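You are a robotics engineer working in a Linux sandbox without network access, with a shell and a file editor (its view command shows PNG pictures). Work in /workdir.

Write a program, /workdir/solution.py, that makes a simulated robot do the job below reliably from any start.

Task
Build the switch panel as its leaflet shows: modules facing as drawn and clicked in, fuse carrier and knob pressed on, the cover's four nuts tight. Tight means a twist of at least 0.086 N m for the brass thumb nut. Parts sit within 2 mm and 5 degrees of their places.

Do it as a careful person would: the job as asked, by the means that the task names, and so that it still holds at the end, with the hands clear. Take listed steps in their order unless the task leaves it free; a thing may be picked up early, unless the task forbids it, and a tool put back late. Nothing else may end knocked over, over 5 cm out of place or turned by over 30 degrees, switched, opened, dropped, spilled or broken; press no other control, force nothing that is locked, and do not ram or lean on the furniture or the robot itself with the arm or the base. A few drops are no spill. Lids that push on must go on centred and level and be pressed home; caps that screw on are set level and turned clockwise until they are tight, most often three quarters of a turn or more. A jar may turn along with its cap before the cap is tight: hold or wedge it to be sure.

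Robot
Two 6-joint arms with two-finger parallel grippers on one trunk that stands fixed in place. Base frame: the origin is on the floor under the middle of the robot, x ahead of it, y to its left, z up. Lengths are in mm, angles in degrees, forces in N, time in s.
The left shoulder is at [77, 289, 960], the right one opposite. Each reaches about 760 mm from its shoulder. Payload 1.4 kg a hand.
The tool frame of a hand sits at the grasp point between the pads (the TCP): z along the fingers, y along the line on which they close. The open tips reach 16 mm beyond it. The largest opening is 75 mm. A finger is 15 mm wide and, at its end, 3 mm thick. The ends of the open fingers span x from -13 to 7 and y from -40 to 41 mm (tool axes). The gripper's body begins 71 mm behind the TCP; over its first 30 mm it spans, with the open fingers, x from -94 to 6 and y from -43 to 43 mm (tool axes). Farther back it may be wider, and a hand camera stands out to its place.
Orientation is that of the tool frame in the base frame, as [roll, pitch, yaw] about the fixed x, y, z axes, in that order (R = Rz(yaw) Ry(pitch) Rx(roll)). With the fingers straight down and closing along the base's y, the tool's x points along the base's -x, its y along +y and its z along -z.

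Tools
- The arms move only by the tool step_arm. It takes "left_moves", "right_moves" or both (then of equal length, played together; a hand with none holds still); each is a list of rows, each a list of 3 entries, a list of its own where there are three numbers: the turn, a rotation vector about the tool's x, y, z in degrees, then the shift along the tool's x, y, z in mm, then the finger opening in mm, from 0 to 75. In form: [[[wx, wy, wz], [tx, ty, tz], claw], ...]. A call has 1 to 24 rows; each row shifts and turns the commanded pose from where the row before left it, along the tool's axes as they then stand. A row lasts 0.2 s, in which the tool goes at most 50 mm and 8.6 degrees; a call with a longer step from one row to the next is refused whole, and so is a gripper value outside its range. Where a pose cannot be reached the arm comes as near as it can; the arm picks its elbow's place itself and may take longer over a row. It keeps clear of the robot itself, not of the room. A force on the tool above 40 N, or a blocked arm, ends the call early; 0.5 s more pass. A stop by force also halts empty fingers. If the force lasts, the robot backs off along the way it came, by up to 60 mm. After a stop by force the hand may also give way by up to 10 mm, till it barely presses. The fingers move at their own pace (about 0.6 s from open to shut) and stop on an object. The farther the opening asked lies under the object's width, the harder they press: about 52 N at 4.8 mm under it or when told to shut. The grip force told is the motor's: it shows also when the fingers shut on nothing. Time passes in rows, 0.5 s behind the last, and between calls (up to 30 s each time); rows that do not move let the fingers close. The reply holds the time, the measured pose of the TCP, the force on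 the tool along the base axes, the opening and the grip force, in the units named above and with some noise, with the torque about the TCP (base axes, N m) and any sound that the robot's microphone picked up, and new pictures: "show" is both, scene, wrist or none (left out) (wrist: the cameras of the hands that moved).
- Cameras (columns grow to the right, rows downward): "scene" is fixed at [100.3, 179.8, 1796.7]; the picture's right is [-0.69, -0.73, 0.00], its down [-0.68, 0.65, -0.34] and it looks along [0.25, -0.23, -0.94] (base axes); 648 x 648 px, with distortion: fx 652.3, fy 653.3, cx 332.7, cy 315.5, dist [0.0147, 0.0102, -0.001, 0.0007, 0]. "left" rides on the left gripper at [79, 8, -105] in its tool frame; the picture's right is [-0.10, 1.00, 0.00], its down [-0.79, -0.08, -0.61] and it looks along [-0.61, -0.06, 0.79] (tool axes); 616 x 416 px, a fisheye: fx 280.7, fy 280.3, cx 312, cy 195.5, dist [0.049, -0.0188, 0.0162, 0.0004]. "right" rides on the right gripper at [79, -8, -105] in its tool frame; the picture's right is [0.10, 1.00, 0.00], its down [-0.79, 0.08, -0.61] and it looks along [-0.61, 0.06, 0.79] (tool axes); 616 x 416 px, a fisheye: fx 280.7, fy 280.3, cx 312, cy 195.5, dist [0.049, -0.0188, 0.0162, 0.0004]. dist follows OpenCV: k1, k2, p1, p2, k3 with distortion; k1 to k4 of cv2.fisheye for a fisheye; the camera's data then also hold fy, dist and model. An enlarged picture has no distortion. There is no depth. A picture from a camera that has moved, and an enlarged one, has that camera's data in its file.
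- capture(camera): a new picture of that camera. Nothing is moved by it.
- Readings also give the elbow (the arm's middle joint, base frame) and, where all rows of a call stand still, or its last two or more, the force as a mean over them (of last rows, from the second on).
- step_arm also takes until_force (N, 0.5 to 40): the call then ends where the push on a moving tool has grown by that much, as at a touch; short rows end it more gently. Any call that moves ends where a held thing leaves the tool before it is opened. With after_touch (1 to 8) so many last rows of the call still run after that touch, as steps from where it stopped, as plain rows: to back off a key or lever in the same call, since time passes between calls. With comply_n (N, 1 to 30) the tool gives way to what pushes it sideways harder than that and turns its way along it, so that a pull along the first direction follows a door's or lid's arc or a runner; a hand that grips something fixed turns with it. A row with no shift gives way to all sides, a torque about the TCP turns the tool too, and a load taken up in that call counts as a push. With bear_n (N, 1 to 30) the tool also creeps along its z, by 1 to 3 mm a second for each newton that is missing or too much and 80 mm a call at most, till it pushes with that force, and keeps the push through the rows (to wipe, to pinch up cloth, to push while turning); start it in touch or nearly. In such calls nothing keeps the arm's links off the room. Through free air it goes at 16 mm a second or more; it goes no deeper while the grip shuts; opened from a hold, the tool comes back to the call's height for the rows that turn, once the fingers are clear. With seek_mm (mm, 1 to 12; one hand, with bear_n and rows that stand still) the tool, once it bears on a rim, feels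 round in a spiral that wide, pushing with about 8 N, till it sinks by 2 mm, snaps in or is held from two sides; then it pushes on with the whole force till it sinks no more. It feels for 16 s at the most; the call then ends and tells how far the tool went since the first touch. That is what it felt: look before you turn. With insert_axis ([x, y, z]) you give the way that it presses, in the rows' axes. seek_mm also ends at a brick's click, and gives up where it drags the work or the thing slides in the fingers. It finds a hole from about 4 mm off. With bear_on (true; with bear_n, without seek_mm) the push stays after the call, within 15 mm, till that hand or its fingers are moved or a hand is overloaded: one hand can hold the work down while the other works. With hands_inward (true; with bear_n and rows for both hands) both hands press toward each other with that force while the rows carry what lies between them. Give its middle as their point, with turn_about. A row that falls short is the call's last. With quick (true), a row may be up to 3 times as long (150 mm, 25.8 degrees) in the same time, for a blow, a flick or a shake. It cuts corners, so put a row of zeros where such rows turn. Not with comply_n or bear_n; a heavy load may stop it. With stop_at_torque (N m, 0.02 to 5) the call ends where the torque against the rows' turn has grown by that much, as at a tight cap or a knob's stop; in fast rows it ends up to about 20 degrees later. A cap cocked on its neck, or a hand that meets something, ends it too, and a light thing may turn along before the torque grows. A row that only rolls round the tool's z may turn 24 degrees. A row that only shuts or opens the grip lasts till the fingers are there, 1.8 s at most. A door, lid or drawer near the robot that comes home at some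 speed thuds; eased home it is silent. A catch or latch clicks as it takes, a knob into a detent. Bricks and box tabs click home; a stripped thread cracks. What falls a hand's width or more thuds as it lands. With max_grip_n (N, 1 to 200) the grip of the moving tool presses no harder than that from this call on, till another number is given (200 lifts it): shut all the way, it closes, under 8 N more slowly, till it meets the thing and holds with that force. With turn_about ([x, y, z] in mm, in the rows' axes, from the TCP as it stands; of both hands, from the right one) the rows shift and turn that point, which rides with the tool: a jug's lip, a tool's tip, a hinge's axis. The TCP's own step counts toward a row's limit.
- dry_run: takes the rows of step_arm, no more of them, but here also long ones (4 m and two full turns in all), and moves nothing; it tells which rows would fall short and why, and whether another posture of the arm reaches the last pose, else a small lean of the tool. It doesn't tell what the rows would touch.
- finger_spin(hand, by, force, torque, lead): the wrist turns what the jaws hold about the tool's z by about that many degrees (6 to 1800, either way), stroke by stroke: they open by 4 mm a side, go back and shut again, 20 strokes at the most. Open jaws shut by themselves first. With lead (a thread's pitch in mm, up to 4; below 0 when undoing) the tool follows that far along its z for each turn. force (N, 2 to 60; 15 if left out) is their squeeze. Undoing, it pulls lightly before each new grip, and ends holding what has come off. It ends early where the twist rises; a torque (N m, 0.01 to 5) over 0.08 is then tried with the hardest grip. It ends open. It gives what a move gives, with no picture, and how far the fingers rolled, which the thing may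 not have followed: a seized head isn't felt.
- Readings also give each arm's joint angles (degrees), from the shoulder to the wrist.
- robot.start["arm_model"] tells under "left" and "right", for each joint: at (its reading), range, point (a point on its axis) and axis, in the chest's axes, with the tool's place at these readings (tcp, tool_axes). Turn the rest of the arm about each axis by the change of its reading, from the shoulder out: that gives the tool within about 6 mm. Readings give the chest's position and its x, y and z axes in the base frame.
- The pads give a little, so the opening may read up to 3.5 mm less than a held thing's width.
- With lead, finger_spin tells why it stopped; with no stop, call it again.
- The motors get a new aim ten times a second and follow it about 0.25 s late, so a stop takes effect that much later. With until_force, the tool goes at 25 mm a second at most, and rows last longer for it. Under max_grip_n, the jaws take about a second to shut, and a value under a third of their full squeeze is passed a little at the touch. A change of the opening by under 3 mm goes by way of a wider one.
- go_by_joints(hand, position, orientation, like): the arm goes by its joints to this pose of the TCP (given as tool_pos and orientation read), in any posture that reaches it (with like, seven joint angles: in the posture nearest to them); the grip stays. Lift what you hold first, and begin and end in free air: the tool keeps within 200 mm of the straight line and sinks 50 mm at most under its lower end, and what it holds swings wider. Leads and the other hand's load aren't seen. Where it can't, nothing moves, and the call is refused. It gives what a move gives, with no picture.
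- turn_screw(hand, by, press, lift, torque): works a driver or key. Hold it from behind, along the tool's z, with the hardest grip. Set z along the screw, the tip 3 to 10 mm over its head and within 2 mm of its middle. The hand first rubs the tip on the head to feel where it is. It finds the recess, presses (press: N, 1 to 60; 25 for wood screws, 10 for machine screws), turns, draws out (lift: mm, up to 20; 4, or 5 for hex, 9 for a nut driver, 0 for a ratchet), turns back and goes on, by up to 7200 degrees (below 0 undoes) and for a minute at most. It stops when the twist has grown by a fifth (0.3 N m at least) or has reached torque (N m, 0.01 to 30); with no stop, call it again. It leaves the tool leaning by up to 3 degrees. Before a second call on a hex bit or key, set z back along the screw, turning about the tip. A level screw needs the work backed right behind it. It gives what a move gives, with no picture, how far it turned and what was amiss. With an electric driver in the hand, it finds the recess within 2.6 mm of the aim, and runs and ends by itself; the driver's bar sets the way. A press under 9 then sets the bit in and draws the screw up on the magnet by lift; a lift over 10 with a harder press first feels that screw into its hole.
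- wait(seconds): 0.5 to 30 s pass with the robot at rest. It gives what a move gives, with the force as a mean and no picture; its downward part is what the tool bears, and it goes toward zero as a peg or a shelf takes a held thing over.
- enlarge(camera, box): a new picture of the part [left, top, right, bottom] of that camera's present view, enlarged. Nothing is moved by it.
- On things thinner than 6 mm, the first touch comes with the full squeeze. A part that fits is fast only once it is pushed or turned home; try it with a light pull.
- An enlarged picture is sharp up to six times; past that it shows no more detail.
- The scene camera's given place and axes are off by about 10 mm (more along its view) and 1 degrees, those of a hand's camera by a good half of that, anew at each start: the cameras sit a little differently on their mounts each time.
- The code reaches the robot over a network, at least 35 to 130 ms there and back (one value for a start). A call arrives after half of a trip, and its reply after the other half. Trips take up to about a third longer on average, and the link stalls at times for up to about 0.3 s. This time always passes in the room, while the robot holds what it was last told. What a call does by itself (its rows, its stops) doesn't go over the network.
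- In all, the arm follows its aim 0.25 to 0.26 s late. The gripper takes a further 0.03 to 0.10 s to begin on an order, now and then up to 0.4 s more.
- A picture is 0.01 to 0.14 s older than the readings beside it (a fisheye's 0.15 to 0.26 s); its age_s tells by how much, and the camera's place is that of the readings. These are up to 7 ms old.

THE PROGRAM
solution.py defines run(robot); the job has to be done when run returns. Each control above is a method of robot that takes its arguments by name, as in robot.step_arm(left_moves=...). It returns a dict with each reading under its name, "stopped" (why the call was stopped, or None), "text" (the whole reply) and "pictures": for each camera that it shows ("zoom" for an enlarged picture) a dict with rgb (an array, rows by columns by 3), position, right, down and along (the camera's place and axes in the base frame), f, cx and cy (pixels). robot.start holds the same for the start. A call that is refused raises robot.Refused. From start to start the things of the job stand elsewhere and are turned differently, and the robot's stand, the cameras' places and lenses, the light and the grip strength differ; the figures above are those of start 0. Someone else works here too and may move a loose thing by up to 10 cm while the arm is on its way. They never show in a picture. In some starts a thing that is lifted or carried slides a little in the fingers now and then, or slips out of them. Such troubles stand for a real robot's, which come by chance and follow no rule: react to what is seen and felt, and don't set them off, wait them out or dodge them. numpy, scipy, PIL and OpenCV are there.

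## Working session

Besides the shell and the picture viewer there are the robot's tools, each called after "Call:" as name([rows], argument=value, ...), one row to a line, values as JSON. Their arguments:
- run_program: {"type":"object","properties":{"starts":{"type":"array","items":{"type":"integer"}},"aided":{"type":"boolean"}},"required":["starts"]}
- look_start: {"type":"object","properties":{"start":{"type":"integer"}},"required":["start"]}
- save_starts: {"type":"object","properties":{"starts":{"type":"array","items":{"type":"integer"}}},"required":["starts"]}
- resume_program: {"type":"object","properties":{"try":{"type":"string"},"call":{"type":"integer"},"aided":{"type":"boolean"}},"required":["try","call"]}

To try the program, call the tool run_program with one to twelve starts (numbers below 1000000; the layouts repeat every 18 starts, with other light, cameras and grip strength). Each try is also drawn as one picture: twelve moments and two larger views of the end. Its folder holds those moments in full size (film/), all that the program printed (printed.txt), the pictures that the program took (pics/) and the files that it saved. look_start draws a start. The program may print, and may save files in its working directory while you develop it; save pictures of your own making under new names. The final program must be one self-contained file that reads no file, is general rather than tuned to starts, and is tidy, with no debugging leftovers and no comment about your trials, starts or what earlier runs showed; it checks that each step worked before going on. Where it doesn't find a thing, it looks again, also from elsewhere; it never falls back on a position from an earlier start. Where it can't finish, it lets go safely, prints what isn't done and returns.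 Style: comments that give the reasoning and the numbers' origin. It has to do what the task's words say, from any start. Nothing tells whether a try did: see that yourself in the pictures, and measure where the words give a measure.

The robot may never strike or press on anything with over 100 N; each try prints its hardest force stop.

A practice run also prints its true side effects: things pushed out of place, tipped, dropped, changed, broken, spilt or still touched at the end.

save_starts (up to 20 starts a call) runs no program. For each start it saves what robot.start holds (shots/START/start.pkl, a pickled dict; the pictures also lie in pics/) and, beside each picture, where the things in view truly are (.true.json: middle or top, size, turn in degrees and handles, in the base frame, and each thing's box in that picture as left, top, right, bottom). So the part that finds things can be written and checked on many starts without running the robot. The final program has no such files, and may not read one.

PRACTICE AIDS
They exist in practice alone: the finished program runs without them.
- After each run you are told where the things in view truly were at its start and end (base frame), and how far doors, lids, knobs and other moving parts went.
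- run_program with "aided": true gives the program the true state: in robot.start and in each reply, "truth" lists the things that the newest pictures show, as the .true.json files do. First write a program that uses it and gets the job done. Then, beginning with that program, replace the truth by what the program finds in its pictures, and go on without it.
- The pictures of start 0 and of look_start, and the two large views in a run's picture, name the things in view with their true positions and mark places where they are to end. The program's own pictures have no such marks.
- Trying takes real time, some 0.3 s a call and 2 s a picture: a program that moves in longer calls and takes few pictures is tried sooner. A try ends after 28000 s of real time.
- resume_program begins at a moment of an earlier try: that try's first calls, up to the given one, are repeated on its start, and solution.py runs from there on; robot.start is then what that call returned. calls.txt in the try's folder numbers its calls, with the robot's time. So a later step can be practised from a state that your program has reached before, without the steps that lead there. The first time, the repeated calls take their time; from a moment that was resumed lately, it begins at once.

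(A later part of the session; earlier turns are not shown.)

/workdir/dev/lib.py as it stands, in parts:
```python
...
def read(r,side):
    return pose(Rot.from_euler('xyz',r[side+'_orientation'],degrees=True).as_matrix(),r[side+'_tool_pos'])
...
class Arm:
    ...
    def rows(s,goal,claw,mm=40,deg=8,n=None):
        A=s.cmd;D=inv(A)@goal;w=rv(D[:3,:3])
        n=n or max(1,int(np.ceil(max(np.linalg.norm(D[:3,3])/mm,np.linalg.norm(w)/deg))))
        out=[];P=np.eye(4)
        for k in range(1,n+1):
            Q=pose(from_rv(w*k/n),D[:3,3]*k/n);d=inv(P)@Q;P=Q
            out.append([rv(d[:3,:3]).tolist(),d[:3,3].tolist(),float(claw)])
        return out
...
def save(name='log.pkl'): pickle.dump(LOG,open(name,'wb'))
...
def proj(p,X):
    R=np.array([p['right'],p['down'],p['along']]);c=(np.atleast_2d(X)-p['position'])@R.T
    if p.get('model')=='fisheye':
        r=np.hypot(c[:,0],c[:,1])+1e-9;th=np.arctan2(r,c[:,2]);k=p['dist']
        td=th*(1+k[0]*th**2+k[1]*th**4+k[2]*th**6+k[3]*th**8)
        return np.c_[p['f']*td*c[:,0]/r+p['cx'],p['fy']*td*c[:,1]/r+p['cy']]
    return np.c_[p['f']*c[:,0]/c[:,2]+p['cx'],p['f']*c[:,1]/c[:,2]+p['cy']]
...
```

View /workdir/dev/v/a.png

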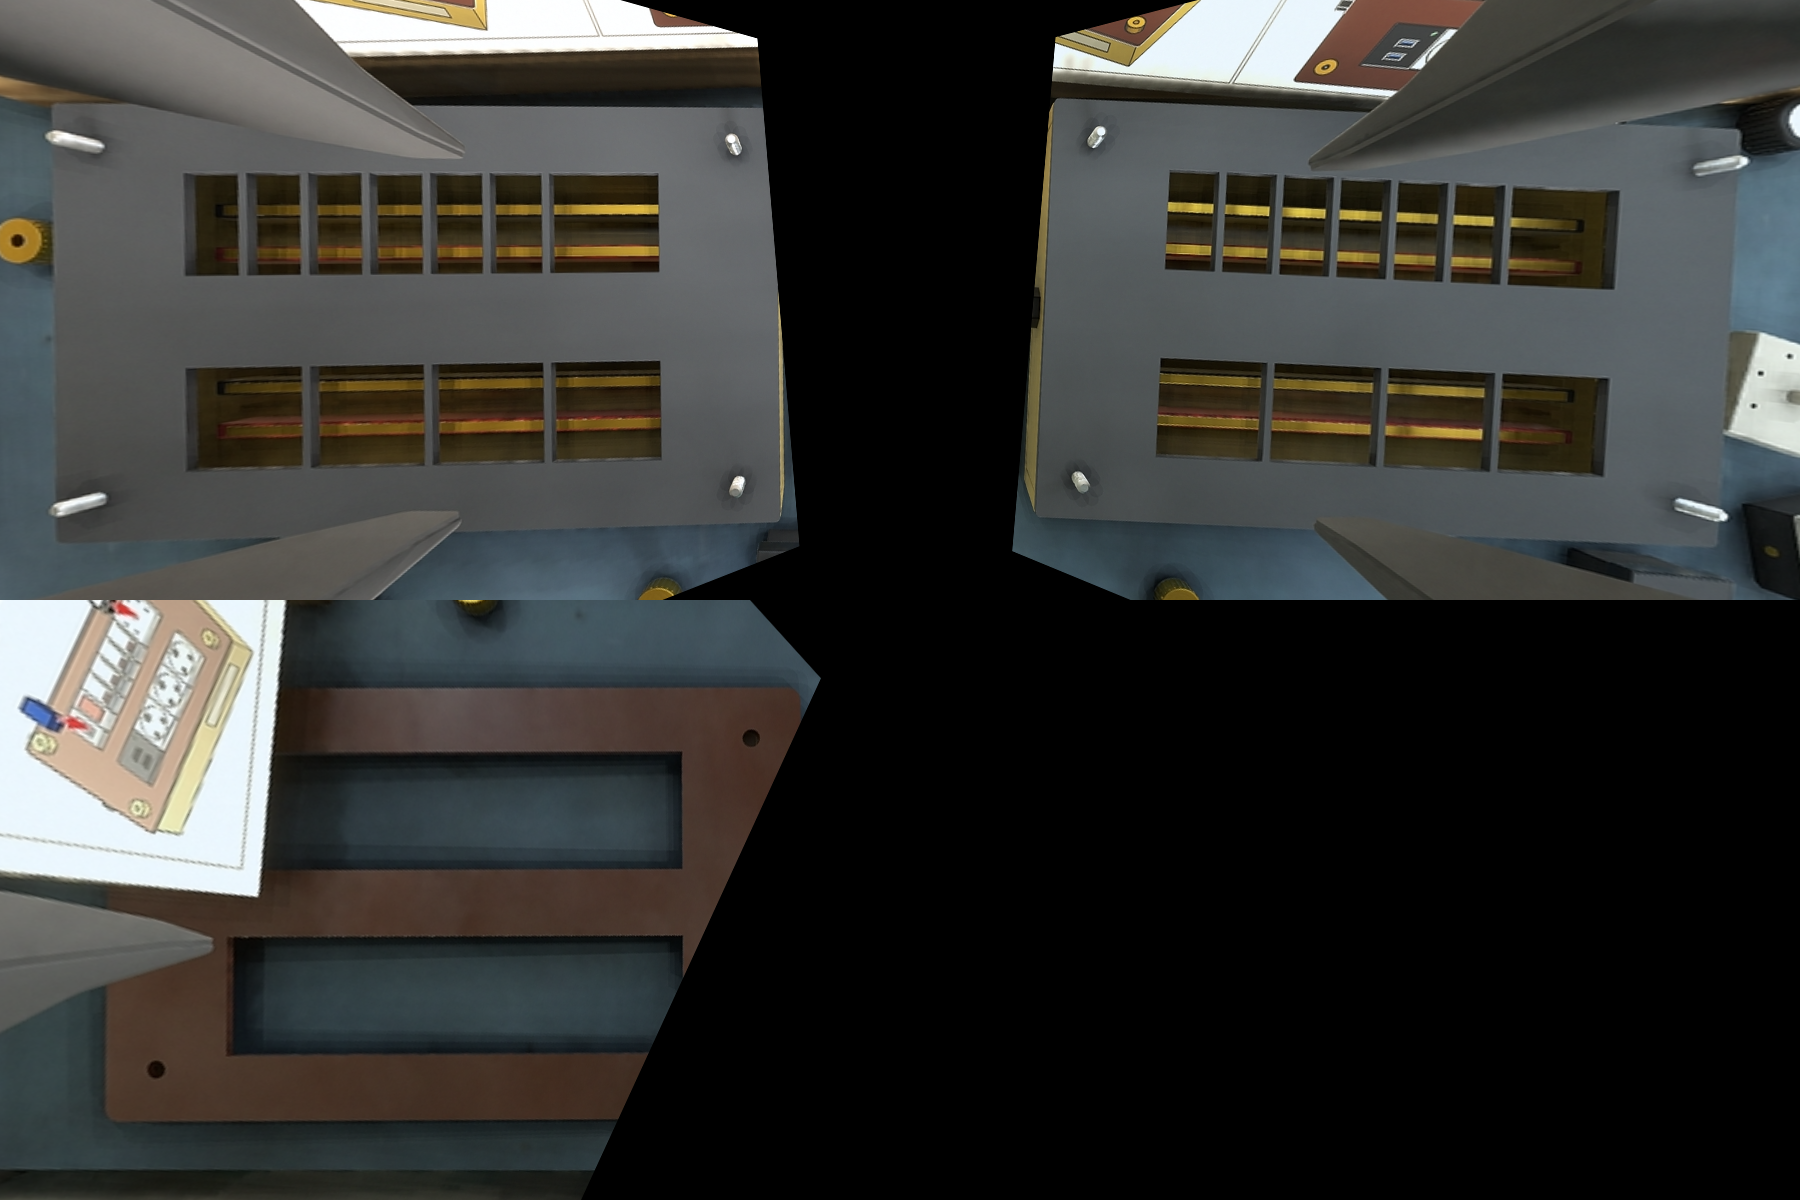

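View /workdir/dev/v/b.png

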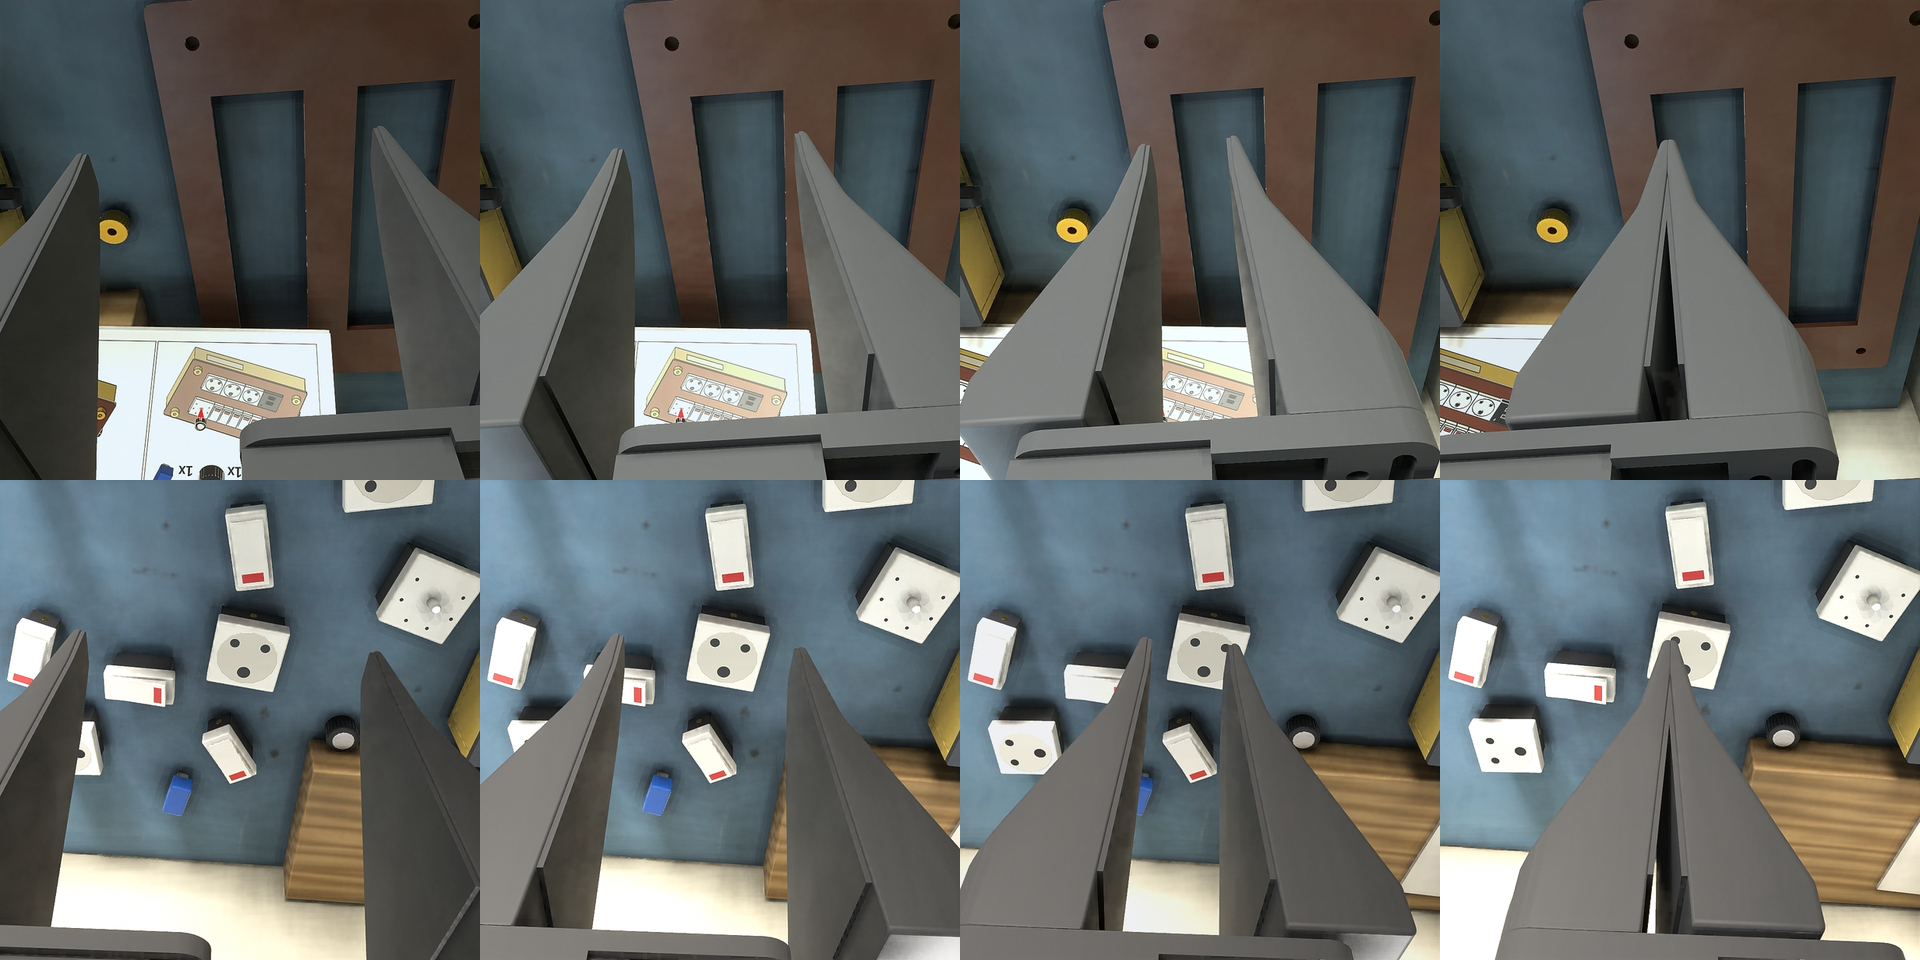

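```bash
mkdir -p /workdir/dev/src; cd /workdir/dev; cat > src/a_geom.py <<'E'
import itertools

import cv2
import numpy as np
from scipy.optimize import least_squares
from scipy.spatial import ConvexHull
from scipy.spatial.transform import Rotation

# ----------------------------------------------------------------------------------------------
# Poses (4 x 4 matrices; mm and degrees throughout)
# ----------------------------------------------------------------------------------------------

DOWN = np.diag([-1.0, 1.0, -1.0])  # the tool's axes with the fingers down, closing along y


def turn(axis, degrees):
    """Rotation about the axis 'x', 'y' or 'z'."""
    c, s = np.cos(np.radians(degrees)), np.sin(np.radians(degrees))
    return np.array({"x": [[1, 0, 0], [0, c, -s], [0, s, c]],
                     "y": [[c, 0, s], [0, 1, 0], [-s, 0, c]],
                     "z": [[c, -s, 0], [s, c, 0], [0, 0, 1]]}[axis])


def rotvec(R):
    return np.degrees(Rotation.from_matrix(R[:3, :3]).as_rotvec())


def from_rotvec(w):
    return cv2.Rodrigues(np.radians(np.asarray(w, float)))[0]


def pose(R=None, p=(0, 0, 0)):
    T = np.eye(4)
    if R is not None:
        T[:3, :3] = R
    T[:3, 3] = p
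    return T


def shift(x=0.0, y=0.0, z=0.0):
    return pose(p=(x, y, z))


def flat(x, y, z, yaw):
    """An upright pose."""
    return pose(turn("z", yaw), (x, y, z))


def inv(T):
    return pose(T[:3, :3].T, -T[:3, :3].T @ T[:3, 3])


def apply(T, points):
    return np.asarray(points, float) @ T[:3, :3].T + T[:3, 3]


def twist(T):
    """A pose as six numbers: shift, then rotation vector."""
    return np.r_[T[:3, 3], rotvec(T)]


def untwist(v):
    return pose(from_rotvec(v[3:]), v[:3])


def yaw_of(T):
    return np.degrees(np.arctan2(T[1, 0] - T[0, 1], T[0, 0] + T[1, 1]))


def tilt_of(T):
    return np.degrees(np.arccos(np.clip(T[2, 2], -1, 1)))


def wrap(angle, period=360.0):
    return (angle + period / 2) % period - period / 2


def unit(v):
    return v / (np.linalg.norm(v, axis=-1, keepdims=True) + 1e-12)
E
cat > src/c_vision.py <<'E'
# ----------------------------------------------------------------------------------------------
# Pictures, and fitting a model's edges to them
# ----------------------------------------------------------------------------------------------

class Picture:
    """A picture with its lens. Points are given in the camera's axes (right, down, along)."""

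    def __init__(self, data):
        self.rgb = np.asarray(data["rgb"])[..., :3]
        self.f = np.array([data["f"], data.get("fy", data["f"])], float)
        self.c = np.array([data["cx"], data["cy"]], float)
        self.dist = data["dist"] if data.get("model") == "fisheye" else None
        self.told = pose(Rotation.from_matrix(np.array([data["right"], data["down"], data["along"]]).T).as_matrix(),
                         data["position"])
        self.smooth = cv2.GaussianBlur(self.rgb.astype(np.float32), (0, 0), 0.8)

    def project(self, X):
        X = np.asarray(X, float)
        if self.dist is None:
            return X[..., :2] / np.maximum(X[..., 2:], 1e-3) * self.f + self.c
        r = np.hypot(X[..., 0], X[..., 1])[..., None] + 1e-9
        a = np.arctan2(r, X[..., 2:])
        k, a2 = self.dist, a * a
        return X[..., :2] / r * a * (1 + a2 * (k[0] + a2 * (k[1] + a2 * (k[2] + a2 * k[3])))) * self.f + self.c

    def inside(self, uv, margin=3):
        h, w = self.rgb.shape[:2]
        ok = (uv[..., 0] > margin) & (uv[..., 0] < w - 1 - margin) & (uv[..., 1] > margin) & (uv[..., 1] < h - 1 - margin)
        if self.dist is not None:  # the fisheye's corners are black
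            ok &= np.linalg.norm(uv - self.c, axis=-1) < 1.08 * self.f[0]
        return ok

    def sample(self, uv):
        """Colours at a 2-D array of pixel positions."""
        uv = uv.astype(np.float32)
        return cv2.remap(self.smooth, uv[..., 0], uv[..., 1], cv2.INTER_LINEAR, borderMode=cv2.BORDER_REPLICATE)


def hidden(points, eye, planes, margin=0.0):
    """Which points lie behind a convex solid (rows n, d with n.x + d < 0 inside) seen from eye."""
    a = planes[:, :3] @ eye + planes[:, 3] - margin
    b = (points - eye) @ planes[:, :3].T
    t = -a / np.where(np.abs(b) < 1e-9, 1e-9, b)
    enter = np.where(b < 0, t, 0).max(axis=1)
    leave = np.where(b >= 0, t, 1).min(axis=1)
    return enter < np.minimum(leave, 1)


def moved_planes(T, planes):
    n = planes[:, :3] @ T[:3, :3].T
    return np.c_[n, planes[:, 3] - n @ T[:3, 3]]


def visible_edges(model, T, picture, screens=()):
    """The model's edge samples in view at pose T (in the camera's axes).

    Gives points, tangents and outward directions in the model's axes, the colour step that is
    expected across each, and their numbers. Screens are (planes, margin) in the camera's axes.
    """
    e = model.edges()
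    eye = inv(T)[:3, 3]
    view = unit(eye - e["point"])
    a, b = (e["n1"] * view).sum(1), (e["n2"] * view).sum(1)
    rim = (np.maximum(a, b) > 0.05) & (np.minimum(a, b) <= 0.0)
    crease = (np.minimum(a, b) > 0.12) & e["crease"]
    out = unit(np.cross(e["tangent"], view))
    out *= np.sign((out * e["out"]).sum(1))[:, None]
    # A rounded edge shows its outline one radius off the axis of the rounding.
    point = e["point"] + out * e["round"][:, None]
    keep = np.flatnonzero(rim | crease)
    X = apply(T, point[keep])
    keep = keep[(X[:, 2] > 20) & picture.inside(picture.project(X))]
    for planes in model.solids:
        keep = keep[~hidden(point[keep], eye, planes, -0.45)]
    for planes, margin in screens:
        keep = keep[~hidden(apply(T, point[keep]), np.zeros(3), planes, margin)]
    step = np.where(rim[:, None], e["rim_step"], e["crease_step"])
    return point[keep], e["tangent"][keep], out[keep], step[keep], keep


def edge_normals(picture, T, point, tangent, out):
    """Pixel positions, outward unit normals in the picture, and pixels per mm."""
    X = apply(T, point)
    uv = picture.project(X)
    along = unit(picture.project(X + 0.1 * tangent @ T[:3, :3].T) - uv)
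    normal = np.c_[-along[:, 1], along[:, 0]]
    across = ((picture.project(X + 0.1 * out @ T[:3, :3].T) - uv) * normal).sum(1) / 0.1
    return uv, normal * np.sign(across)[:, None], np.abs(across)


def edge_responses(picture, uv, normal, step, span):
    """How much the picture looks like the expected edge at each pixel offset along the normal."""
    offsets = np.arange(-span - 1, span + 2)
    along = np.c_[normal[:, 1], -normal[:, 0]]
    line = uv[:, None] + offsets[None, :, None] * normal[:, None]
    profile = sum(picture.sample(line + k * along[:, None]) for k in (-1.5, 0, 1.5)) / 3
    # Relative to the local brightness, so that light and shade count alike.
    slope = (profile[:, :-2] - profile[:, 2:]) / (profile[:, 1:-1].mean(2, keepdims=True) + 25)
    signed = (slope * step[:, None]).sum(2)
    return np.where(step.any(1)[:, None], np.maximum(signed, 0), np.linalg.norm(slope, axis=2))


def edge_peaks(response, count=3, least=0.045):
    """Sub-pixel offsets and strengths of each row's strongest peaks."""
    a, b, c = response[:, :-2], response[:, 1:-1], response[:, 2:]
    height = np.where((b >= a) & (b > c) & (b > least), b, 0)
    best = np.argsort(-height, axis=1)[:, :count]
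    a, b, c, height = (np.take_along_axis(m, best, 1) for m in (a, b, c, height))
    offset = best + 1 - response.shape[1] // 2 + np.clip(0.5 * (a - c) / np.minimum(a - 2 * b + c, -1e-6), -0.5, 0.5)
    return offset, np.where(height > 0.3 * height[:, :1], height, 0)


def pixel_jacobian(picture, T, point, normal):
    """Change of each point's offset along its normal with a twist of the model about its origin."""
    X = apply(T, point)
    uv = picture.project(X)
    g = np.stack([((picture.project(X + 0.05 * T[:3, k]) - uv) * normal).sum(1) / 0.05 for k in range(3)], 1)
    return np.c_[g, np.radians(np.cross(point, g))]


class Fit:
    """Result of a fit: pose T in the camera's axes, share of edges found, information matrix."""

    def __init__(self, T, share=0.0, count=0, info=None):
        self.T, self.share, self.count = T, share, count
        self.info = np.zeros((6, 6)) if info is None else info


def fit_edges(model, T, picture, spread, screens=(), spans=(4.0, 2.0, 1.0, 0.6), prior=None):
    """Refine the pose T of a model by pulling its edges onto the picture's.

    spread: how far (6 numbers or a covariance, in the model's axes) it may lie from the prior pose.
    spans: how far (mm) to either side the edges are sought in each round.
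    """
    spread = np.asarray(spread, float)
    pull = np.linalg.inv(spread) if spread.ndim == 2 else np.diag(spread ** -2.0)
    prior = T if prior is None else prior
    result = Fit(T)
    for span_mm in spans:
        point, tangent, out, step, _ = visible_edges(model, T, picture, screens)
        if len(point) < 12:
            return Fit(T)
        uv, normal, scale = edge_normals(picture, T, point, tangent, out)
        span = int(max(3, span_mm * np.median(scale)))
        offset, strength = edge_peaks(edge_responses(picture, uv, normal, step, span + 1))
        # Neighbouring samples share their errors, so the picture counts as 40 samples at the most.
        worth = min(1.0, 40.0 / len(point))
        for width in np.geomspace(max(span / 2, 1.0), max(span / 6, 0.6), 4):
            miss = offset - ((picture.project(apply(T, point)) - uv) * normal).sum(1)[:, None]
            liking = np.sqrt(np.minimum(strength, 0.5) / 0.5) / (1 + (miss / width) ** 2) ** 2
            pick = liking.argmax(1)[:, None]
            miss, weight = np.take_along_axis(miss, pick, 1)[:, 0], np.take_along_axis(liking, pick, 1)[:, 0]
            J = pixel_jacobian(picture, T, point, normal)
            w = weight * worth / max(0.5, width / 2) ** 2
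            info = J.T @ (J * w[:, None])
            T = T @ untwist(np.linalg.solve(info + pull, J.T @ (w * miss) + pull @ twist(inv(T) @ prior)))
        found = (weight > 0) & (np.abs(miss) < np.maximum(1.3, 0.3 * scale))
        result = Fit(T, found.mean(), len(point), info)
    return result
E
cat > models0.py <<'E'
# parametric models for measuring
BRIGHT = unit(np.ones(3)); DARK = -BRIGHT; ANY = np.zeros(3)
RED = unit(np.array([0.0, -1, -1])); GREY_ON_YELLOW = np.array([0.0, 0, 1]); WARM = unit(np.array([1.0, 0, -1]))
UP = np.array([0.0, 0, 1])
def rectangle(w, l, x=0.0, y=0.0):
    return np.array([[-w, -l], [w, -l], [w, l], [-w, l]]) / 2 + [x, y]
def circle(d, x=0.0, y=0.0, n=24):
    a = np.arange(n) * 2 * np.pi / n
    return np.c_[np.cos(a), np.sin(a)] * d / 2 + [x, y]
def at(outline, z):
    return np.c_[outline, np.zeros(len(outline)) + z]
class Model:
    def __init__(self, spacing=2.0):
        self.spacing, self.rows, self.solids, self.corners, self._edges = spacing, [], [], [], None
    def line(self, a, b, n1, n2, out, rim_step, crease_step=None, radius=0.0):
        length = np.linalg.norm(b - a)
        n = max(1, int(round(length / self.spacing)))
        key=len(self.rows)
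        if hasattr(self,'counts'):
            self.k=getattr(self,'k',-1)+1
            if self.k<len(self.counts): n=self.counts[self.k]
            else: self.counts.append(n)
        for s in (np.arange(n) + 0.5) / n:
            self.rows.append((a + s * (b - a), (b - a) / length, n1, n2, out, rim_step,
                              ANY if crease_step is None else crease_step, crease_step is not None, radius))
    def mark(self, ring, step):
        n = unit(np.cross(ring[1] - ring[0], ring[2] - ring[1]))
        for a, b in zip(ring, np.roll(ring, -1, 0)):
            self.line(a, b, n, n, np.cross(b - a, n), step, step)
    def block(self, outline, low, high, step, radius=0.0, top=None, bottom=True, sides=True):
        lo, hi = at(outline, low), at(outline, high)
        self.solids.append(np.unique(ConvexHull(np.r_[lo, hi]).equations.round(6), axis=0))
        self.corners.append(np.r_[lo, hi])
        up = unit(np.cross(hi[1] - hi[0], hi[2] - hi[1]))
        side = unit(np.cross(np.roll(lo, -1, 0) - lo, UP))
        before = np.roll(side, 1, 0)
        inward = -(side + before) / (1 + (side * before).sum(1))[:, None] * radius
        lo, hi = lo + inward + UP * radius, hi + inward - UP * radius
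        for i in range(len(lo)):
            j = (i + 1) % len(lo)
            self.line(hi[i], hi[j], up, side[i], up + side[i], step, top, radius)
            if bottom:
                self.line(lo[i], lo[j], -UP, side[i], side[i] - UP, step, None, radius)
            if sides:
                self.line(lo[i], hi[i], side[i], before[i], side[i] + before[i], step, None, radius)
    def hole(self, outline, low, high, step, top=None):
        hi = at(outline, high)
        for a, b in zip(hi, np.roll(hi, -1, 0)):
            wall = unit(np.cross(UP, b - a))
            self.line(a, b, UP, wall, UP + wall, step, top)
            if low is not None:
                drop = UP * (high - low)
                self.line(a - drop, b - drop, -UP, wall, wall - UP, step)
    def edges(self):
        if self._edges is None:
            names = ("point", "tangent", "n1", "n2", "out", "rim_step", "crease_step", "crease", "round")
            self._edges = {name: np.array(column) for name, column in zip(names, zip(*self.rows))}
        return self._edges
P0=dict(
 base=dict(L=270,th=3,row=36.7,sl=39,pitch=22.5,sw=19.5,ww=42,sx=119,sy=66.5,sd=5,sh=13),
 cover=dict(L=278,row=36.7,wl=181.6,ww=46.4,sx=119,sy=66.5,hd=7),
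 socket=dict(W=44.5,r=.8,fb=22,bw=40,bl=38,by=9.5,bd=7.4,sx=8.5,sy=-7.5,sd=5.2),
 dimmer=dict(W=44.5,r=.8,fb=22,bw=40,bl=38,R=16.5,d=2,a0=24,sd=6),
 usb=dict(W=44.5,r=.8,fb=22,bw=40,bl=38,lx=15,ly=16,ld=3.2,fy=7,fw=15,fl=7.5,fy2=-7),
 fuse=dict(W=22,r=.5,fb=22,bw=18,bl=38,hw=10,hl=22),
 lamp=dict(W=22,r=.8,fb=22,bw=18,bl=38,lw=14,ll=26,lh=2.8,lr=.8),
 rocker=dict(W=22,r=.8,fb=22,bw=18,bl=38,kw=17,kl=36,k0=31,k1=35,mw=11,ml=5,my=-13),
 carrier=dict(W=16,r=1,fb=10,bw=9,bl=21),
 knob=dict(r=1.5,d=15),
 nut=dict(D=19,r=.5,fb=4,hd=6,cd=11),
)
def build(kind,p,counts=None):
    class P: pass
    p_=P();p_.__dict__.update(p);p=p_
    m=Model(4.0 if kind in('base','cover') else 1.5)
    if counts is not None: m.counts=counts
    if kind=='base':
        H=47
        m.block(rectangle(p.L,165),H-p.th,H,ANY,sides=False)
        for i in range(6): m.hole(rectangle(p.sw,p.sl,(i-3.5)*p.pitch,p.row),H-p.th,H,GREY_ON_YELLOW)
        m.hole(rectangle(p.ww,p.sl,3*p.pitch,p.row),H-p.th,H,GREY_ON_YELLOW)
        for i in range(4): m.hole(rectangle(p.ww,p.sl,(2*i-3)*p.pitch,-p.row),H-p.th,H,GREY_ON_YELLOW)
        m.solids=[]
        m.spacing=1.5
        for a in(-1,1):
            for b in(-1,1): m.block(circle(p.sd,a*p.sx,b*p.sy,12),H,H+p.sh,BRIGHT,bottom=False)
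    elif kind=='cover':
        m.block(rectangle(p.L,173),0,4,WARM,sides=False);m.solids=[]
        for a in(-1,1):
            m.hole(rectangle(p.wl,p.ww,0,a*p.row),0,4,WARM)
            for b in(-1,1): m.hole(circle(p.hd,a*p.sx,b*p.sy,12),None,4,BRIGHT,BRIGHT)
    elif kind=='carrier':
        m.block(rectangle(p.W,32),p.fb,22,-WARM,p.r);m.block(rectangle(p.bw,p.bl),0,p.fb,ANY)
    elif kind=='knob':
        m.block(circle(24),0,15,DARK,p.r);m.mark(at(circle(p.d),15),BRIGHT)
    elif kind=='nut':
        m.block(circle(p.D),p.fb,14,WARM,p.r);m.block(circle(p.cd),0,p.fb,WARM);m.hole(circle(p.hd,n=12),None,14,ANY)
    else:
        m.block(rectangle(p.W,44.6),p.fb,30,{'usb':ANY,'fuse':ANY}.get(kind,BRIGHT),p.r)
        m.block(rectangle(p.bw,p.bl),1.5,p.fb,DARK)
        if kind=='socket':
            m.mark(at(circle(p.bd,0,p.by,16),30),DARK)
            for a in(-1,1): m.mark(at(circle(p.sd,a*p.sx,p.sy,12),30),DARK)
        if kind=='dimmer':
            for k in(-5,-3,-1,1,3,5):
                a=np.radians(k*p.a0);m.mark(at(circle(p.d,p.R*np.sin(a),p.R*np.cos(a),8),30),DARK)
        if kind=='usb':
            m.mark(at(circle(p.ld,p.lx,p.ly,12),30),BRIGHT)
            for y in(p.fy,p.fy2): m.mark(at(rectangle(p.fw,p.fl,0,y),30.2),BRIGHT)
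        if kind=='fuse': m.hole(rectangle(p.hw,p.hl),None,30,BRIGHT)
        if kind=='lamp': m.block(rectangle(p.lw,p.ll),28,30+p.lh,RED,p.lr,bottom=False,sides=False)
        if kind=='rocker':
            z=lambda y:(p.k0+p.k1)/2-(p.k1-p.k0)*y/p.kl
            o=rectangle(p.mw,p.ml,0,p.my);m.mark(at(o,z(o[:,1])+.1),RED)
            o=rectangle(p.kw,p.kl);m.block(o,29,z(o[:,1]),ANY,0,bottom=False,sides=False)
    return m
E
cat > meas.py <<'E'
import pickle,sys
from PIL import Image
for f in ['src/a_geom.py','src/c_vision.py','models0.py']: exec(open('/workdir/dev/'+f).read())
np.set_printoptions(precision=2,suppress=True,linewidth=160)
def draw(pic,model,T,screens=(),im=None,col=(255,0,255)):
    im=pic.rgb.copy() if im is None else im
    P=visible_edges(model,T,pic,screens)[0]
    for u in pic.project(apply(T,P)): cv2.circle(im,(int(round(u[0]*8)),int(round(u[1]*8))),6,col,-1,cv2.LINE_AA,3)
    return im
def coarse(model,T,pic,rng=24,st=1.5,yaws=(-4,-2,0,2,4),screens=()):
    best=(-1,None)
    for yw in yaws:
        T1=T@flat(0,0,0,yw)
        P,t,o,s,_=visible_edges(model,T1,pic,screens)
        k=np.linspace(0,len(P)-1,min(150,len(P))).astype(int);P,t,o,s=P[k],t[k],o[k],s[k]
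        uv,n,sc=edge_normals(pic,T1,P,t,o)
        g=np.arange(-rng,rng+.1,st);G=np.array([[a,b,0] for a in g for b in g])
        U=pic.project(apply(T1,P[None]+G[:,None]));d=st*.7*np.median(sc)
        a,b=pic.sample(U-n*d),pic.sample(U+n*d);sl=(a-b)/((a+b).mean(2,keepdims=True)/2+25)
        r=np.where(s.any(1)[None],(sl*s[None]).sum(2),np.linalg.norm(sl,axis=2))
        sc=np.clip(r,0,.4).mean(1)
        if sc.max()>best[0]: best=(sc.max(),T1@pose(p=G[sc.argmax()]))
    return best[1]
def bundle(kind,p,views,fixed=(),rounds=3,span=1.0):
    p=dict(p);names=[k for k in p if k not in fixed];counts=[]
    for it in range(rounds):
        m=build(kind,p,counts);obs=[]
        for v in views:
            P,t,o,s,keep=visible_edges(m,v['T'],v['pic'],v.get('screens',()))
            uv,n,sc=edge_normals(v['pic'],v['T'],P,t,o)
            off,st=edge_peaks(edge_responses(v['pic'],uv,n,s,int(max(3,span*np.median(sc)))+1))
            k=(st/(1+(off/(span*np.median(sc)/2))**2)).argmax(1);ar=np.arange(len(k));ok=st[ar,k]>0
            obs.append((keep[ok],o[ok],(uv+n*off[ar,k][:,None])[ok],n[ok]))
        x0=np.r_[[p[k] for k in names],np.zeros(6*len(views))]
        def res(x):
            e=build(kind,{**p,**dict(zip(names,x))},counts).edges();out=[(x[:len(names)]-x0[:len(names)])*.3]
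            for i,(v,(keep,o,uv,n)) in enumerate(zip(views,obs)):
                d=x[len(names)+6*i:][:6];T=v['T']@untwist(d)
                out.append(((v['pic'].project(apply(T,e['point'][keep]+o*e['round'][keep][:,None]))-uv)*n).sum(1));out.append(d*v.get('pull',.05))
            return np.concatenate(out)
        r=least_squares(res,x0,loss='cauchy',f_scale=.4,max_nfev=12)
        p.update(zip(names,r.x))
        for i,v in enumerate(views): v['T']=v['T']@untwist(r.x[len(names)+6*i:][:6])
    print(kind,{k:round(float(v),2) for k,v in p.items()},'median',np.median(np.abs(r.fun)).round(3))
    return p
E
cat > t.py <<'E'
from meas import *
L=pickle.load(open('../runs/007_start16/log.pkl','rb'))
W=flat(433,7,740,-92)@shift(7)
m=build('base',P0['base']);V=[]
for i in [0,1,2,3,4,5,6,25,26,27]:
    pic=Picture(list(L[i]['r']['pictures'].values())[0]);T0=inv(pic.told)@W
    T=coarse(m,T0,pic)
    f=fit_edges(m,T,pic,[20,20,20,5,5,5],spans=(8,6,4,3,2,1,1))
    print(i,f.share,f.count,twist(inv(T0)@f.T));V.append(dict(pic=pic,T=f.T,i=i))
p=bundle('base',P0['base'],V)
m=build('base',p)
ims=[draw(v['pic'],m,v['T']) for v in V]
Image.fromarray(np.vstack([np.hstack(ims[:3]),np.hstack(ims[4:7])])).save('v/a.png')
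for v in V:
    C=W@inv(v['T']);print(v['i'],C[:3,3]-v['pic'].told[:3,3],rotvec(C@inv(v['pic'].told)))
E
time python3 t.py
```

```text
0 0.7079934747145188 613 [-16.07  -0.59   7.72  -0.11   2.77   2.64]
1 0.6832740213523132 562 [-20.5    1.95   6.83   0.22   3.67   2.13]
2 0.6634241245136187 514 [-10.87   2.88   7.73   0.71   2.14   1.16]
3 0.7101449275362319 552 [-2.86  4.28  7.64 -0.04  1.44  1.03]
4 0.615916955017301 578 [-12.8   -1.55   5.68  -0.53   2.79   3.16]
5 0.6544715447154471 492 [-17.53   4.27   6.82   0.94   3.45   1.34]
6 0.8217317487266553 589 [-18.15  -8.47   7.02  -0.66   2.41   3.08]
25 0.7314540059347181 674 [ 2.04 -1.41  3.74  0.52  0.12 -0.61]
26 0.6637478108581436 571 [ 9.57  0.45  3.79  0.73 -0.88  0.05]
27 0.6722222222222223 540 [ 6.9  -0.39  4.49  1.01 -0.37  0.37]
base {'L': 269.61, 'th': 4.2, 'row': 36.99, 'sl': 38.74, 'pitch': 22.5, 'sw': 19.3, 'ww': 41.87, 'sx': 118.88, 'sy': 65.91, 'sd': 5.13, 'sh': 11.97} median 0.126
0 [-6.38 -2.84 -0.44] [-2.83  0.11 -2.61]
1 [-4.99 -6.55  0.61] [-3.68  0.53 -2.09]
2 [-2.68  0.36 -3.67] [-2.13  0.56 -1.19]
3 [-2.99  5.3  -6.04] [-1.47  0.42 -1.02]
4 [-7.83 -2.18  1.22] [-2.84 -0.31 -3.14]
5 [-4.66 -5.69 -1.19] [-3.46  0.79 -1.42]
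6 [-2.66 -6.96 -1.03] [-2.49 -0.64 -3.08]
25 [ 2.34  2.09 -3.99] [-0.03  0.55  0.6 ]
26 [ 3.68  5.79 -1.81] [ 0.96  0.95 -0.08]
27 [ 5.19  5.59 -2.41] [ 0.41  0.92 -0.39]
real	1m3.976s
user	1m6.065s
sys	0m0.984s
```

View /workdir/dev/v/a.png

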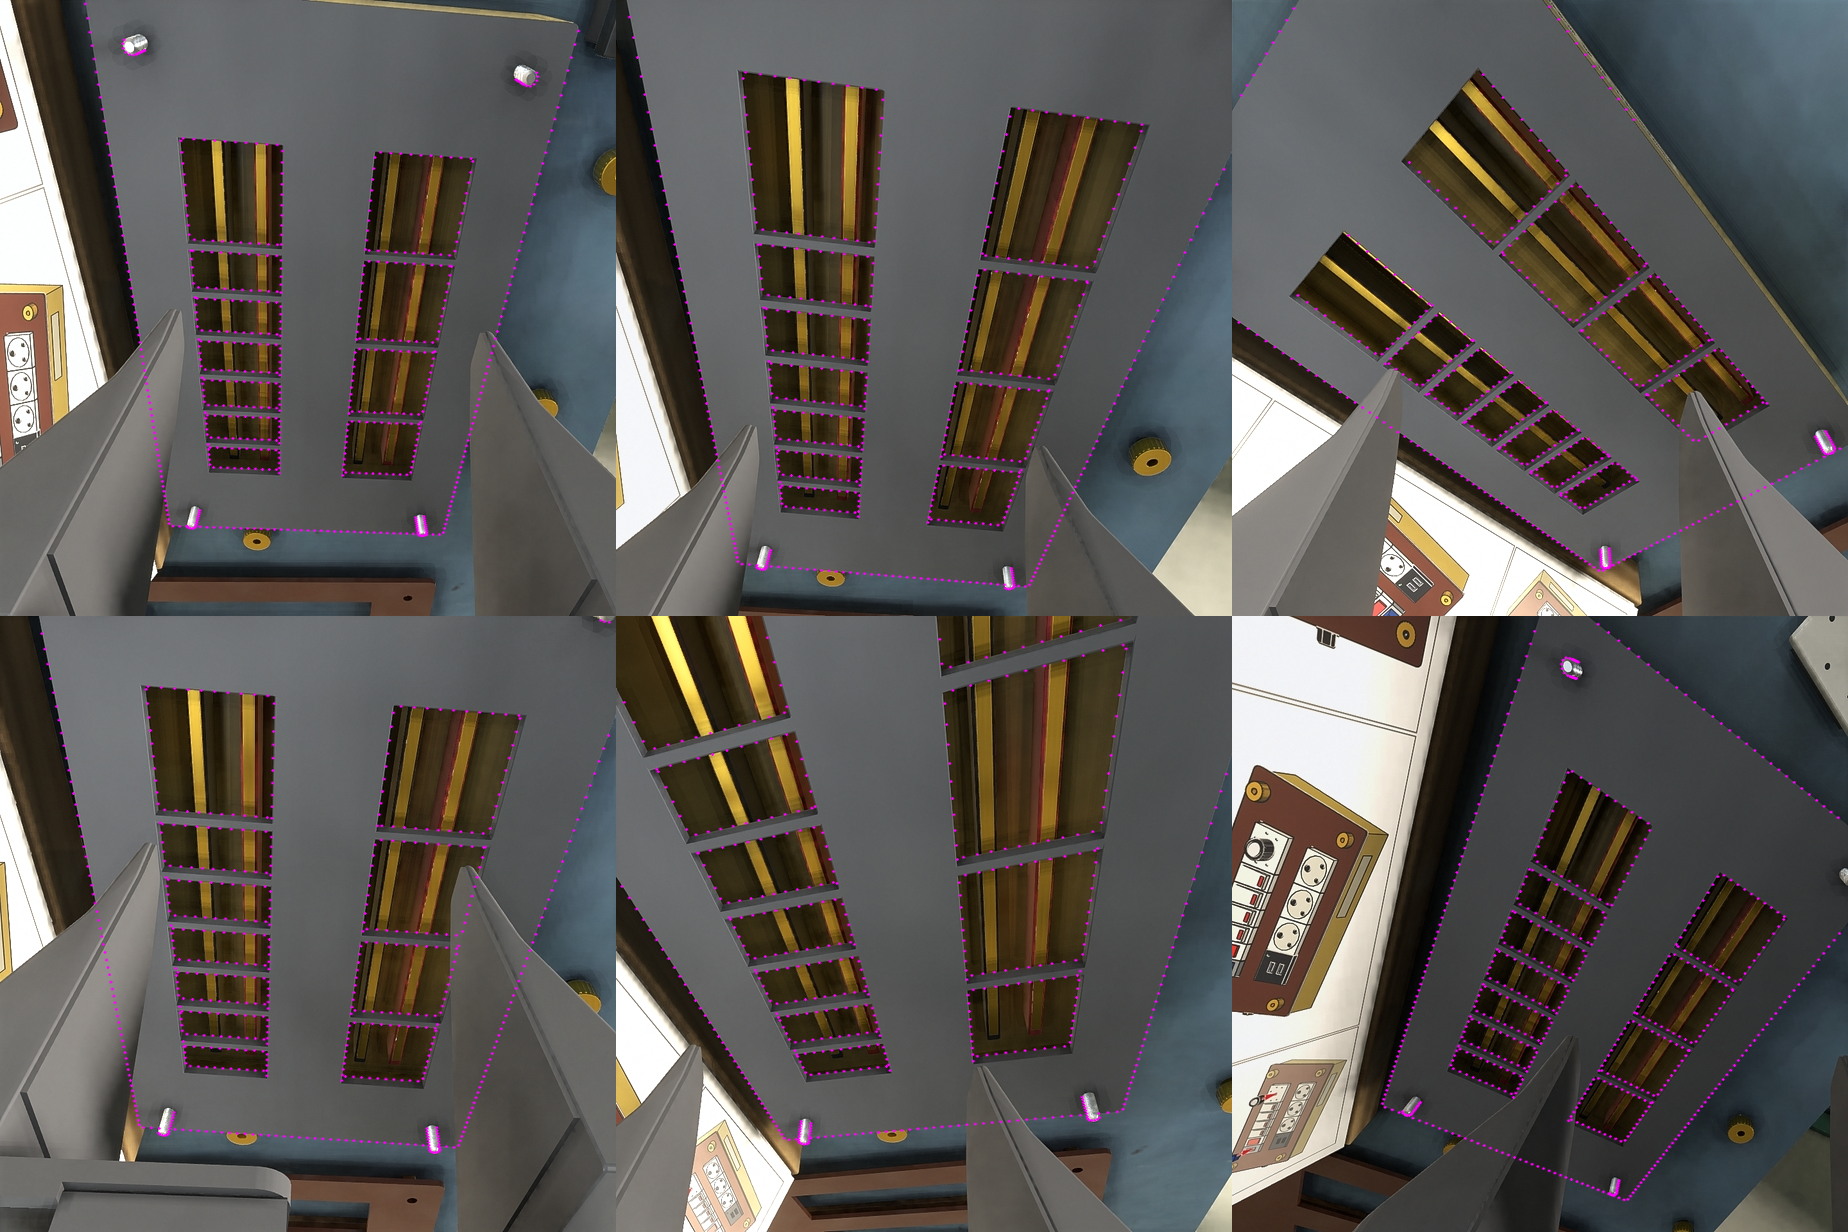

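```bash
cd /workdir/dev; cat > t.py <<'E'
from meas import *
L=pickle.load(open('../runs/007_start16/log.pkl','rb'));S=pickle.load(open('../runs/005_start16/log.pkl','rb'))
items=dict(dimmer=((402,-188,-107),[7,8],[5]),usb=((303,-140,175),[9,10,23,24],[6,10]),socket=((330,-229,11),[11,12],[7]),fuse=((313,-422,-74),[13,14],[2]),lamp=((307,-347,-62),[15,16],[3]),rocker=((481,-358,179),[17,18],[4]),
 carrier=((594,-333,-104),[19,20],[8]),knob=((524,-213,0),[21,22],[9]),nut=((296,-72,0),[23,24],[10]))
ims=[];out={}
for kind,((x,y,yaw),hand,scene) in items.items():
    W=flat(x,y,740,yaw);m=build(kind,P0[kind]);V=[]
    for src,ids in((L,hand[:2]),(S,scene[:1])):
      for i in ids:
        pic=Picture(list(src[i]['r']['pictures'].values())[0])
        C=pic.told.copy()
        if src is L: C=pose(from_rotvec([-2,0.3,-1.5])@C[:3,:3],C[:3,3]+[-4,-2,-2])
        else: C[:3,3]+=0
        T0=inv(C)@W
        T=coarse(m,T0,pic,rng=16 if src is L else 45,st=1,yaws=(-3,0,3))
        if src is S: T[:3,3]*=T0[2,3]/T[2,3]
        f=fit_edges(m,T,pic,[5,5,5,2,2,3] if src is L else [3,3,3,1,1,2],spans=(3,2,1,1))
        print(kind,i,round(f.share,2),f.count,twist(inv(T0)@f.T));V.append(dict(pic=pic,T=f.T,i=i,pull=.05 if src is L else np.array([.1,.1,.1,2,2,1])))
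    p=bundle(kind,P0[kind],V,fixed=('D',),rounds=4,span=1.0);out[kind]=p
    m=build(kind,p)
    for v in V[1:]:
        im=draw(v['pic'],m,v['T']);u=v['pic'].project(apply(v['T'],[0,0,15]))
        ims.append(cv2.getRectSubPix(im,(390,390),tuple(u)))
ims+=[ims[0]*0]*2
Image.fromarray(np.vstack([np.hstack(ims[i:i+5]) for i in(0,5,10,15)])).save('v/a.png')
W=flat(480,323,752,0);m=build('cover',P0['cover']);V=[]
for i in [28,29,30,31]:
    pic=Picture(list(L[i]['r']['pictures'].values())[0]);T0=inv(pic.told)@W
    f=fit_edges(m,coarse(m,T0,pic),pic,[20,20,20,5,5,5],spans=(8,6,4,3,2,1,1))
    print(i,f.share,f.count,twist(inv(T0)@f.T));V.append(dict(pic=pic,T=f.T,i=i))
p=bundle('cover',P0['cover'],V)
E
time python3 t.py
```

```text
dimmer 7 0.72 203 [ 5.61  7.07 -0.89  3.14 -2.79  1.19]
dimmer 8 0.76 219 [-4.16  0.26 -1.51 -0.64  0.62  2.03]
dimmer 5 0.58 249 [ 0.84 -5.97 -2.31 -0.48 -0.19  0.09]
dimmer {'W': 43.83, 'r': 1.29, 'fb': 20.04, 'bw': 41.95, 'bl': 36.89, 'R': 17.29, 'd': 2.12, 'a0': 24.0, 'sd': 6.0} median 0.049
usb 9 0.71 225 [ 0.12  2.01 -3.12  1.49  1.68 -1.41]
usb 10 0.69 199 [ 3.04 -6.21 -1.59 -0.88 -0.85  1.2 ]
usb 6 0.61 273 [ 2.69 -0.   -1.84  0.18  0.16 -0.29]
usb {'W': 44.28, 'r': 2.52, 'fb': 19.92, 'bw': 39.71, 'bl': 38.8, 'lx': 14.86, 'ly': 15.7, 'ld': 3.31, 'fy': 6.41, 'fw': 15.85, 'fl': 5.26, 'fy2': -8.39} median 0.156
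socket 11 0.77 207 [-2.52 -7.71 -0.47  0.07  0.77 -0.28]
socket 12 0.75 167 [ 2.01  1.67 -0.82  0.75 -0.23  1.63]
socket 7 0.52 242 [-4.43  0.24 -1.44  0.13 -0.16 -0.41]
socket {'W': 43.77, 'r': 1.82, 'fb': 19.66, 'bw': 39.79, 'bl': 37.47, 'by': 10.36, 'bd': 8.2, 'sx': 9.36, 'sy': -9.38, 'sd': 5.94} median 0.072
fuse 13 0.72 165 [14.43 -5.9  -0.83 -0.26 -1.37 -0.47]
fuse 14 0.74 171 [10.88  2.86 -0.56  2.09 -2.66  1.75]
fuse 2 0.51 181 [-2.56 -2.58 -1.64  1.19  0.74  3.22]
fuse {'W': 21.88, 'r': 1.54, 'fb': 19.61, 'bw': 16.32, 'bl': 38.19, 'hw': 10.81, 'hl': 23.34} median 0.224
lamp 15 0.71 166 [ 8.57 -6.72  1.78 -0.85 -0.02 -0.98]
lamp 16 0.84 171 [ 6.37  3.31 -2.11  2.36 -1.3   1.41]
lamp 3 0.7 181 [-0.39 -4.71 -0.28  0.78  0.52 -0.23]
lamp {'W': 21.33, 'r': 0.03, 'fb': 22.33, 'bw': 17.58, 'bl': 36.45, 'lw': 14.7, 'll': 26.5, 'lh': 4.37, 'lr': 2.61} median 0.129
rocker 17 0.8 207 [ 5.49 12.85  1.87 -0.23 -2.85 -0.05]
rocker 18 0.83 204 [-4.07  3.8  -1.14 -0.57 -1.36  2.27]
rocker 4 0.55 185 [ 6.24 -4.7  -4.6  -0.2   0.73 -2.49]
rocker {'W': 21.27, 'r': 0.35, 'fb': 20.44, 'bw': 18.86, 'bl': 37.26, 'kw': 16.76, 'kl': 35.51, 'k0': 31.5, 'k1': 35.38, 'mw': 12.33, 'ml': 4.88, 'my': -12.83} median 0.163
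carrier 19 0.9 84 [13.77  5.3  -1.38  1.7  -0.13 -0.23]
carrier 20 0.74 95 [-4.91  6.56 -3.06  1.74  4.77  1.95]
carrier 8 0.7 103 [-4.08 -9.93 -6.12 -1.6  -0.65  3.39]
carrier {'W': 16.03, 'r': 2.54, 'fb': 7.43, 'bw': 8.88, 'bl': 20.98} median 0.103
knob 21 0.77 78 [-3.96 -8.06  9.09  0.36 -2.98 -2.74]
knob 22 0.76 88 [ 2.59  2.06 -1.3   1.01  0.95 -2.07]
knob 9 0.62 78 [-8.87  0.4  -2.23  1.89 -0.81 -0.37]
knob {'r': 0.89, 'd': 15.56} median 0.229
nut 23 0.94 50 [-0.27  0.06 -0.31  0.47 -0.14  1.08]
nut 24 0.97 58 [-5.67  8.46 -0.63  1.16  1.31 -0.73]
nut 10 0.84 70 [-2.47 -0.46 -0.66  0.13  0.94 -0.28]
nut {'D': 19.0, 'r': 1.07, 'fb': 3.82, 'hd': 5.92, 'cd': 11.9} median 0.123
28 0.6639566395663956 369 [-2.26 -1.52  0.44  0.92 -0.26  0.21]
29 0.606280193236715 414 [ 1.96 -0.15 -0.77  0.89 -0.95  1.26]
30 0.5642570281124498 498 [11.79  0.74  4.85  0.83 -2.72  0.87]
31 0.7782608695652173 460 [-3.89 -2.63  0.3   1.01 -0.01  1.06]
cover {'L': 277.04, 'row': 37.15, 'wl': 181.41, 'ww': 47.32, 'sx': 118.66, 'sy': 65.82, 'hd': 6.67} median 0.143
real	1m48.992s
user	2m13.144s
sys	0m1.949s
```

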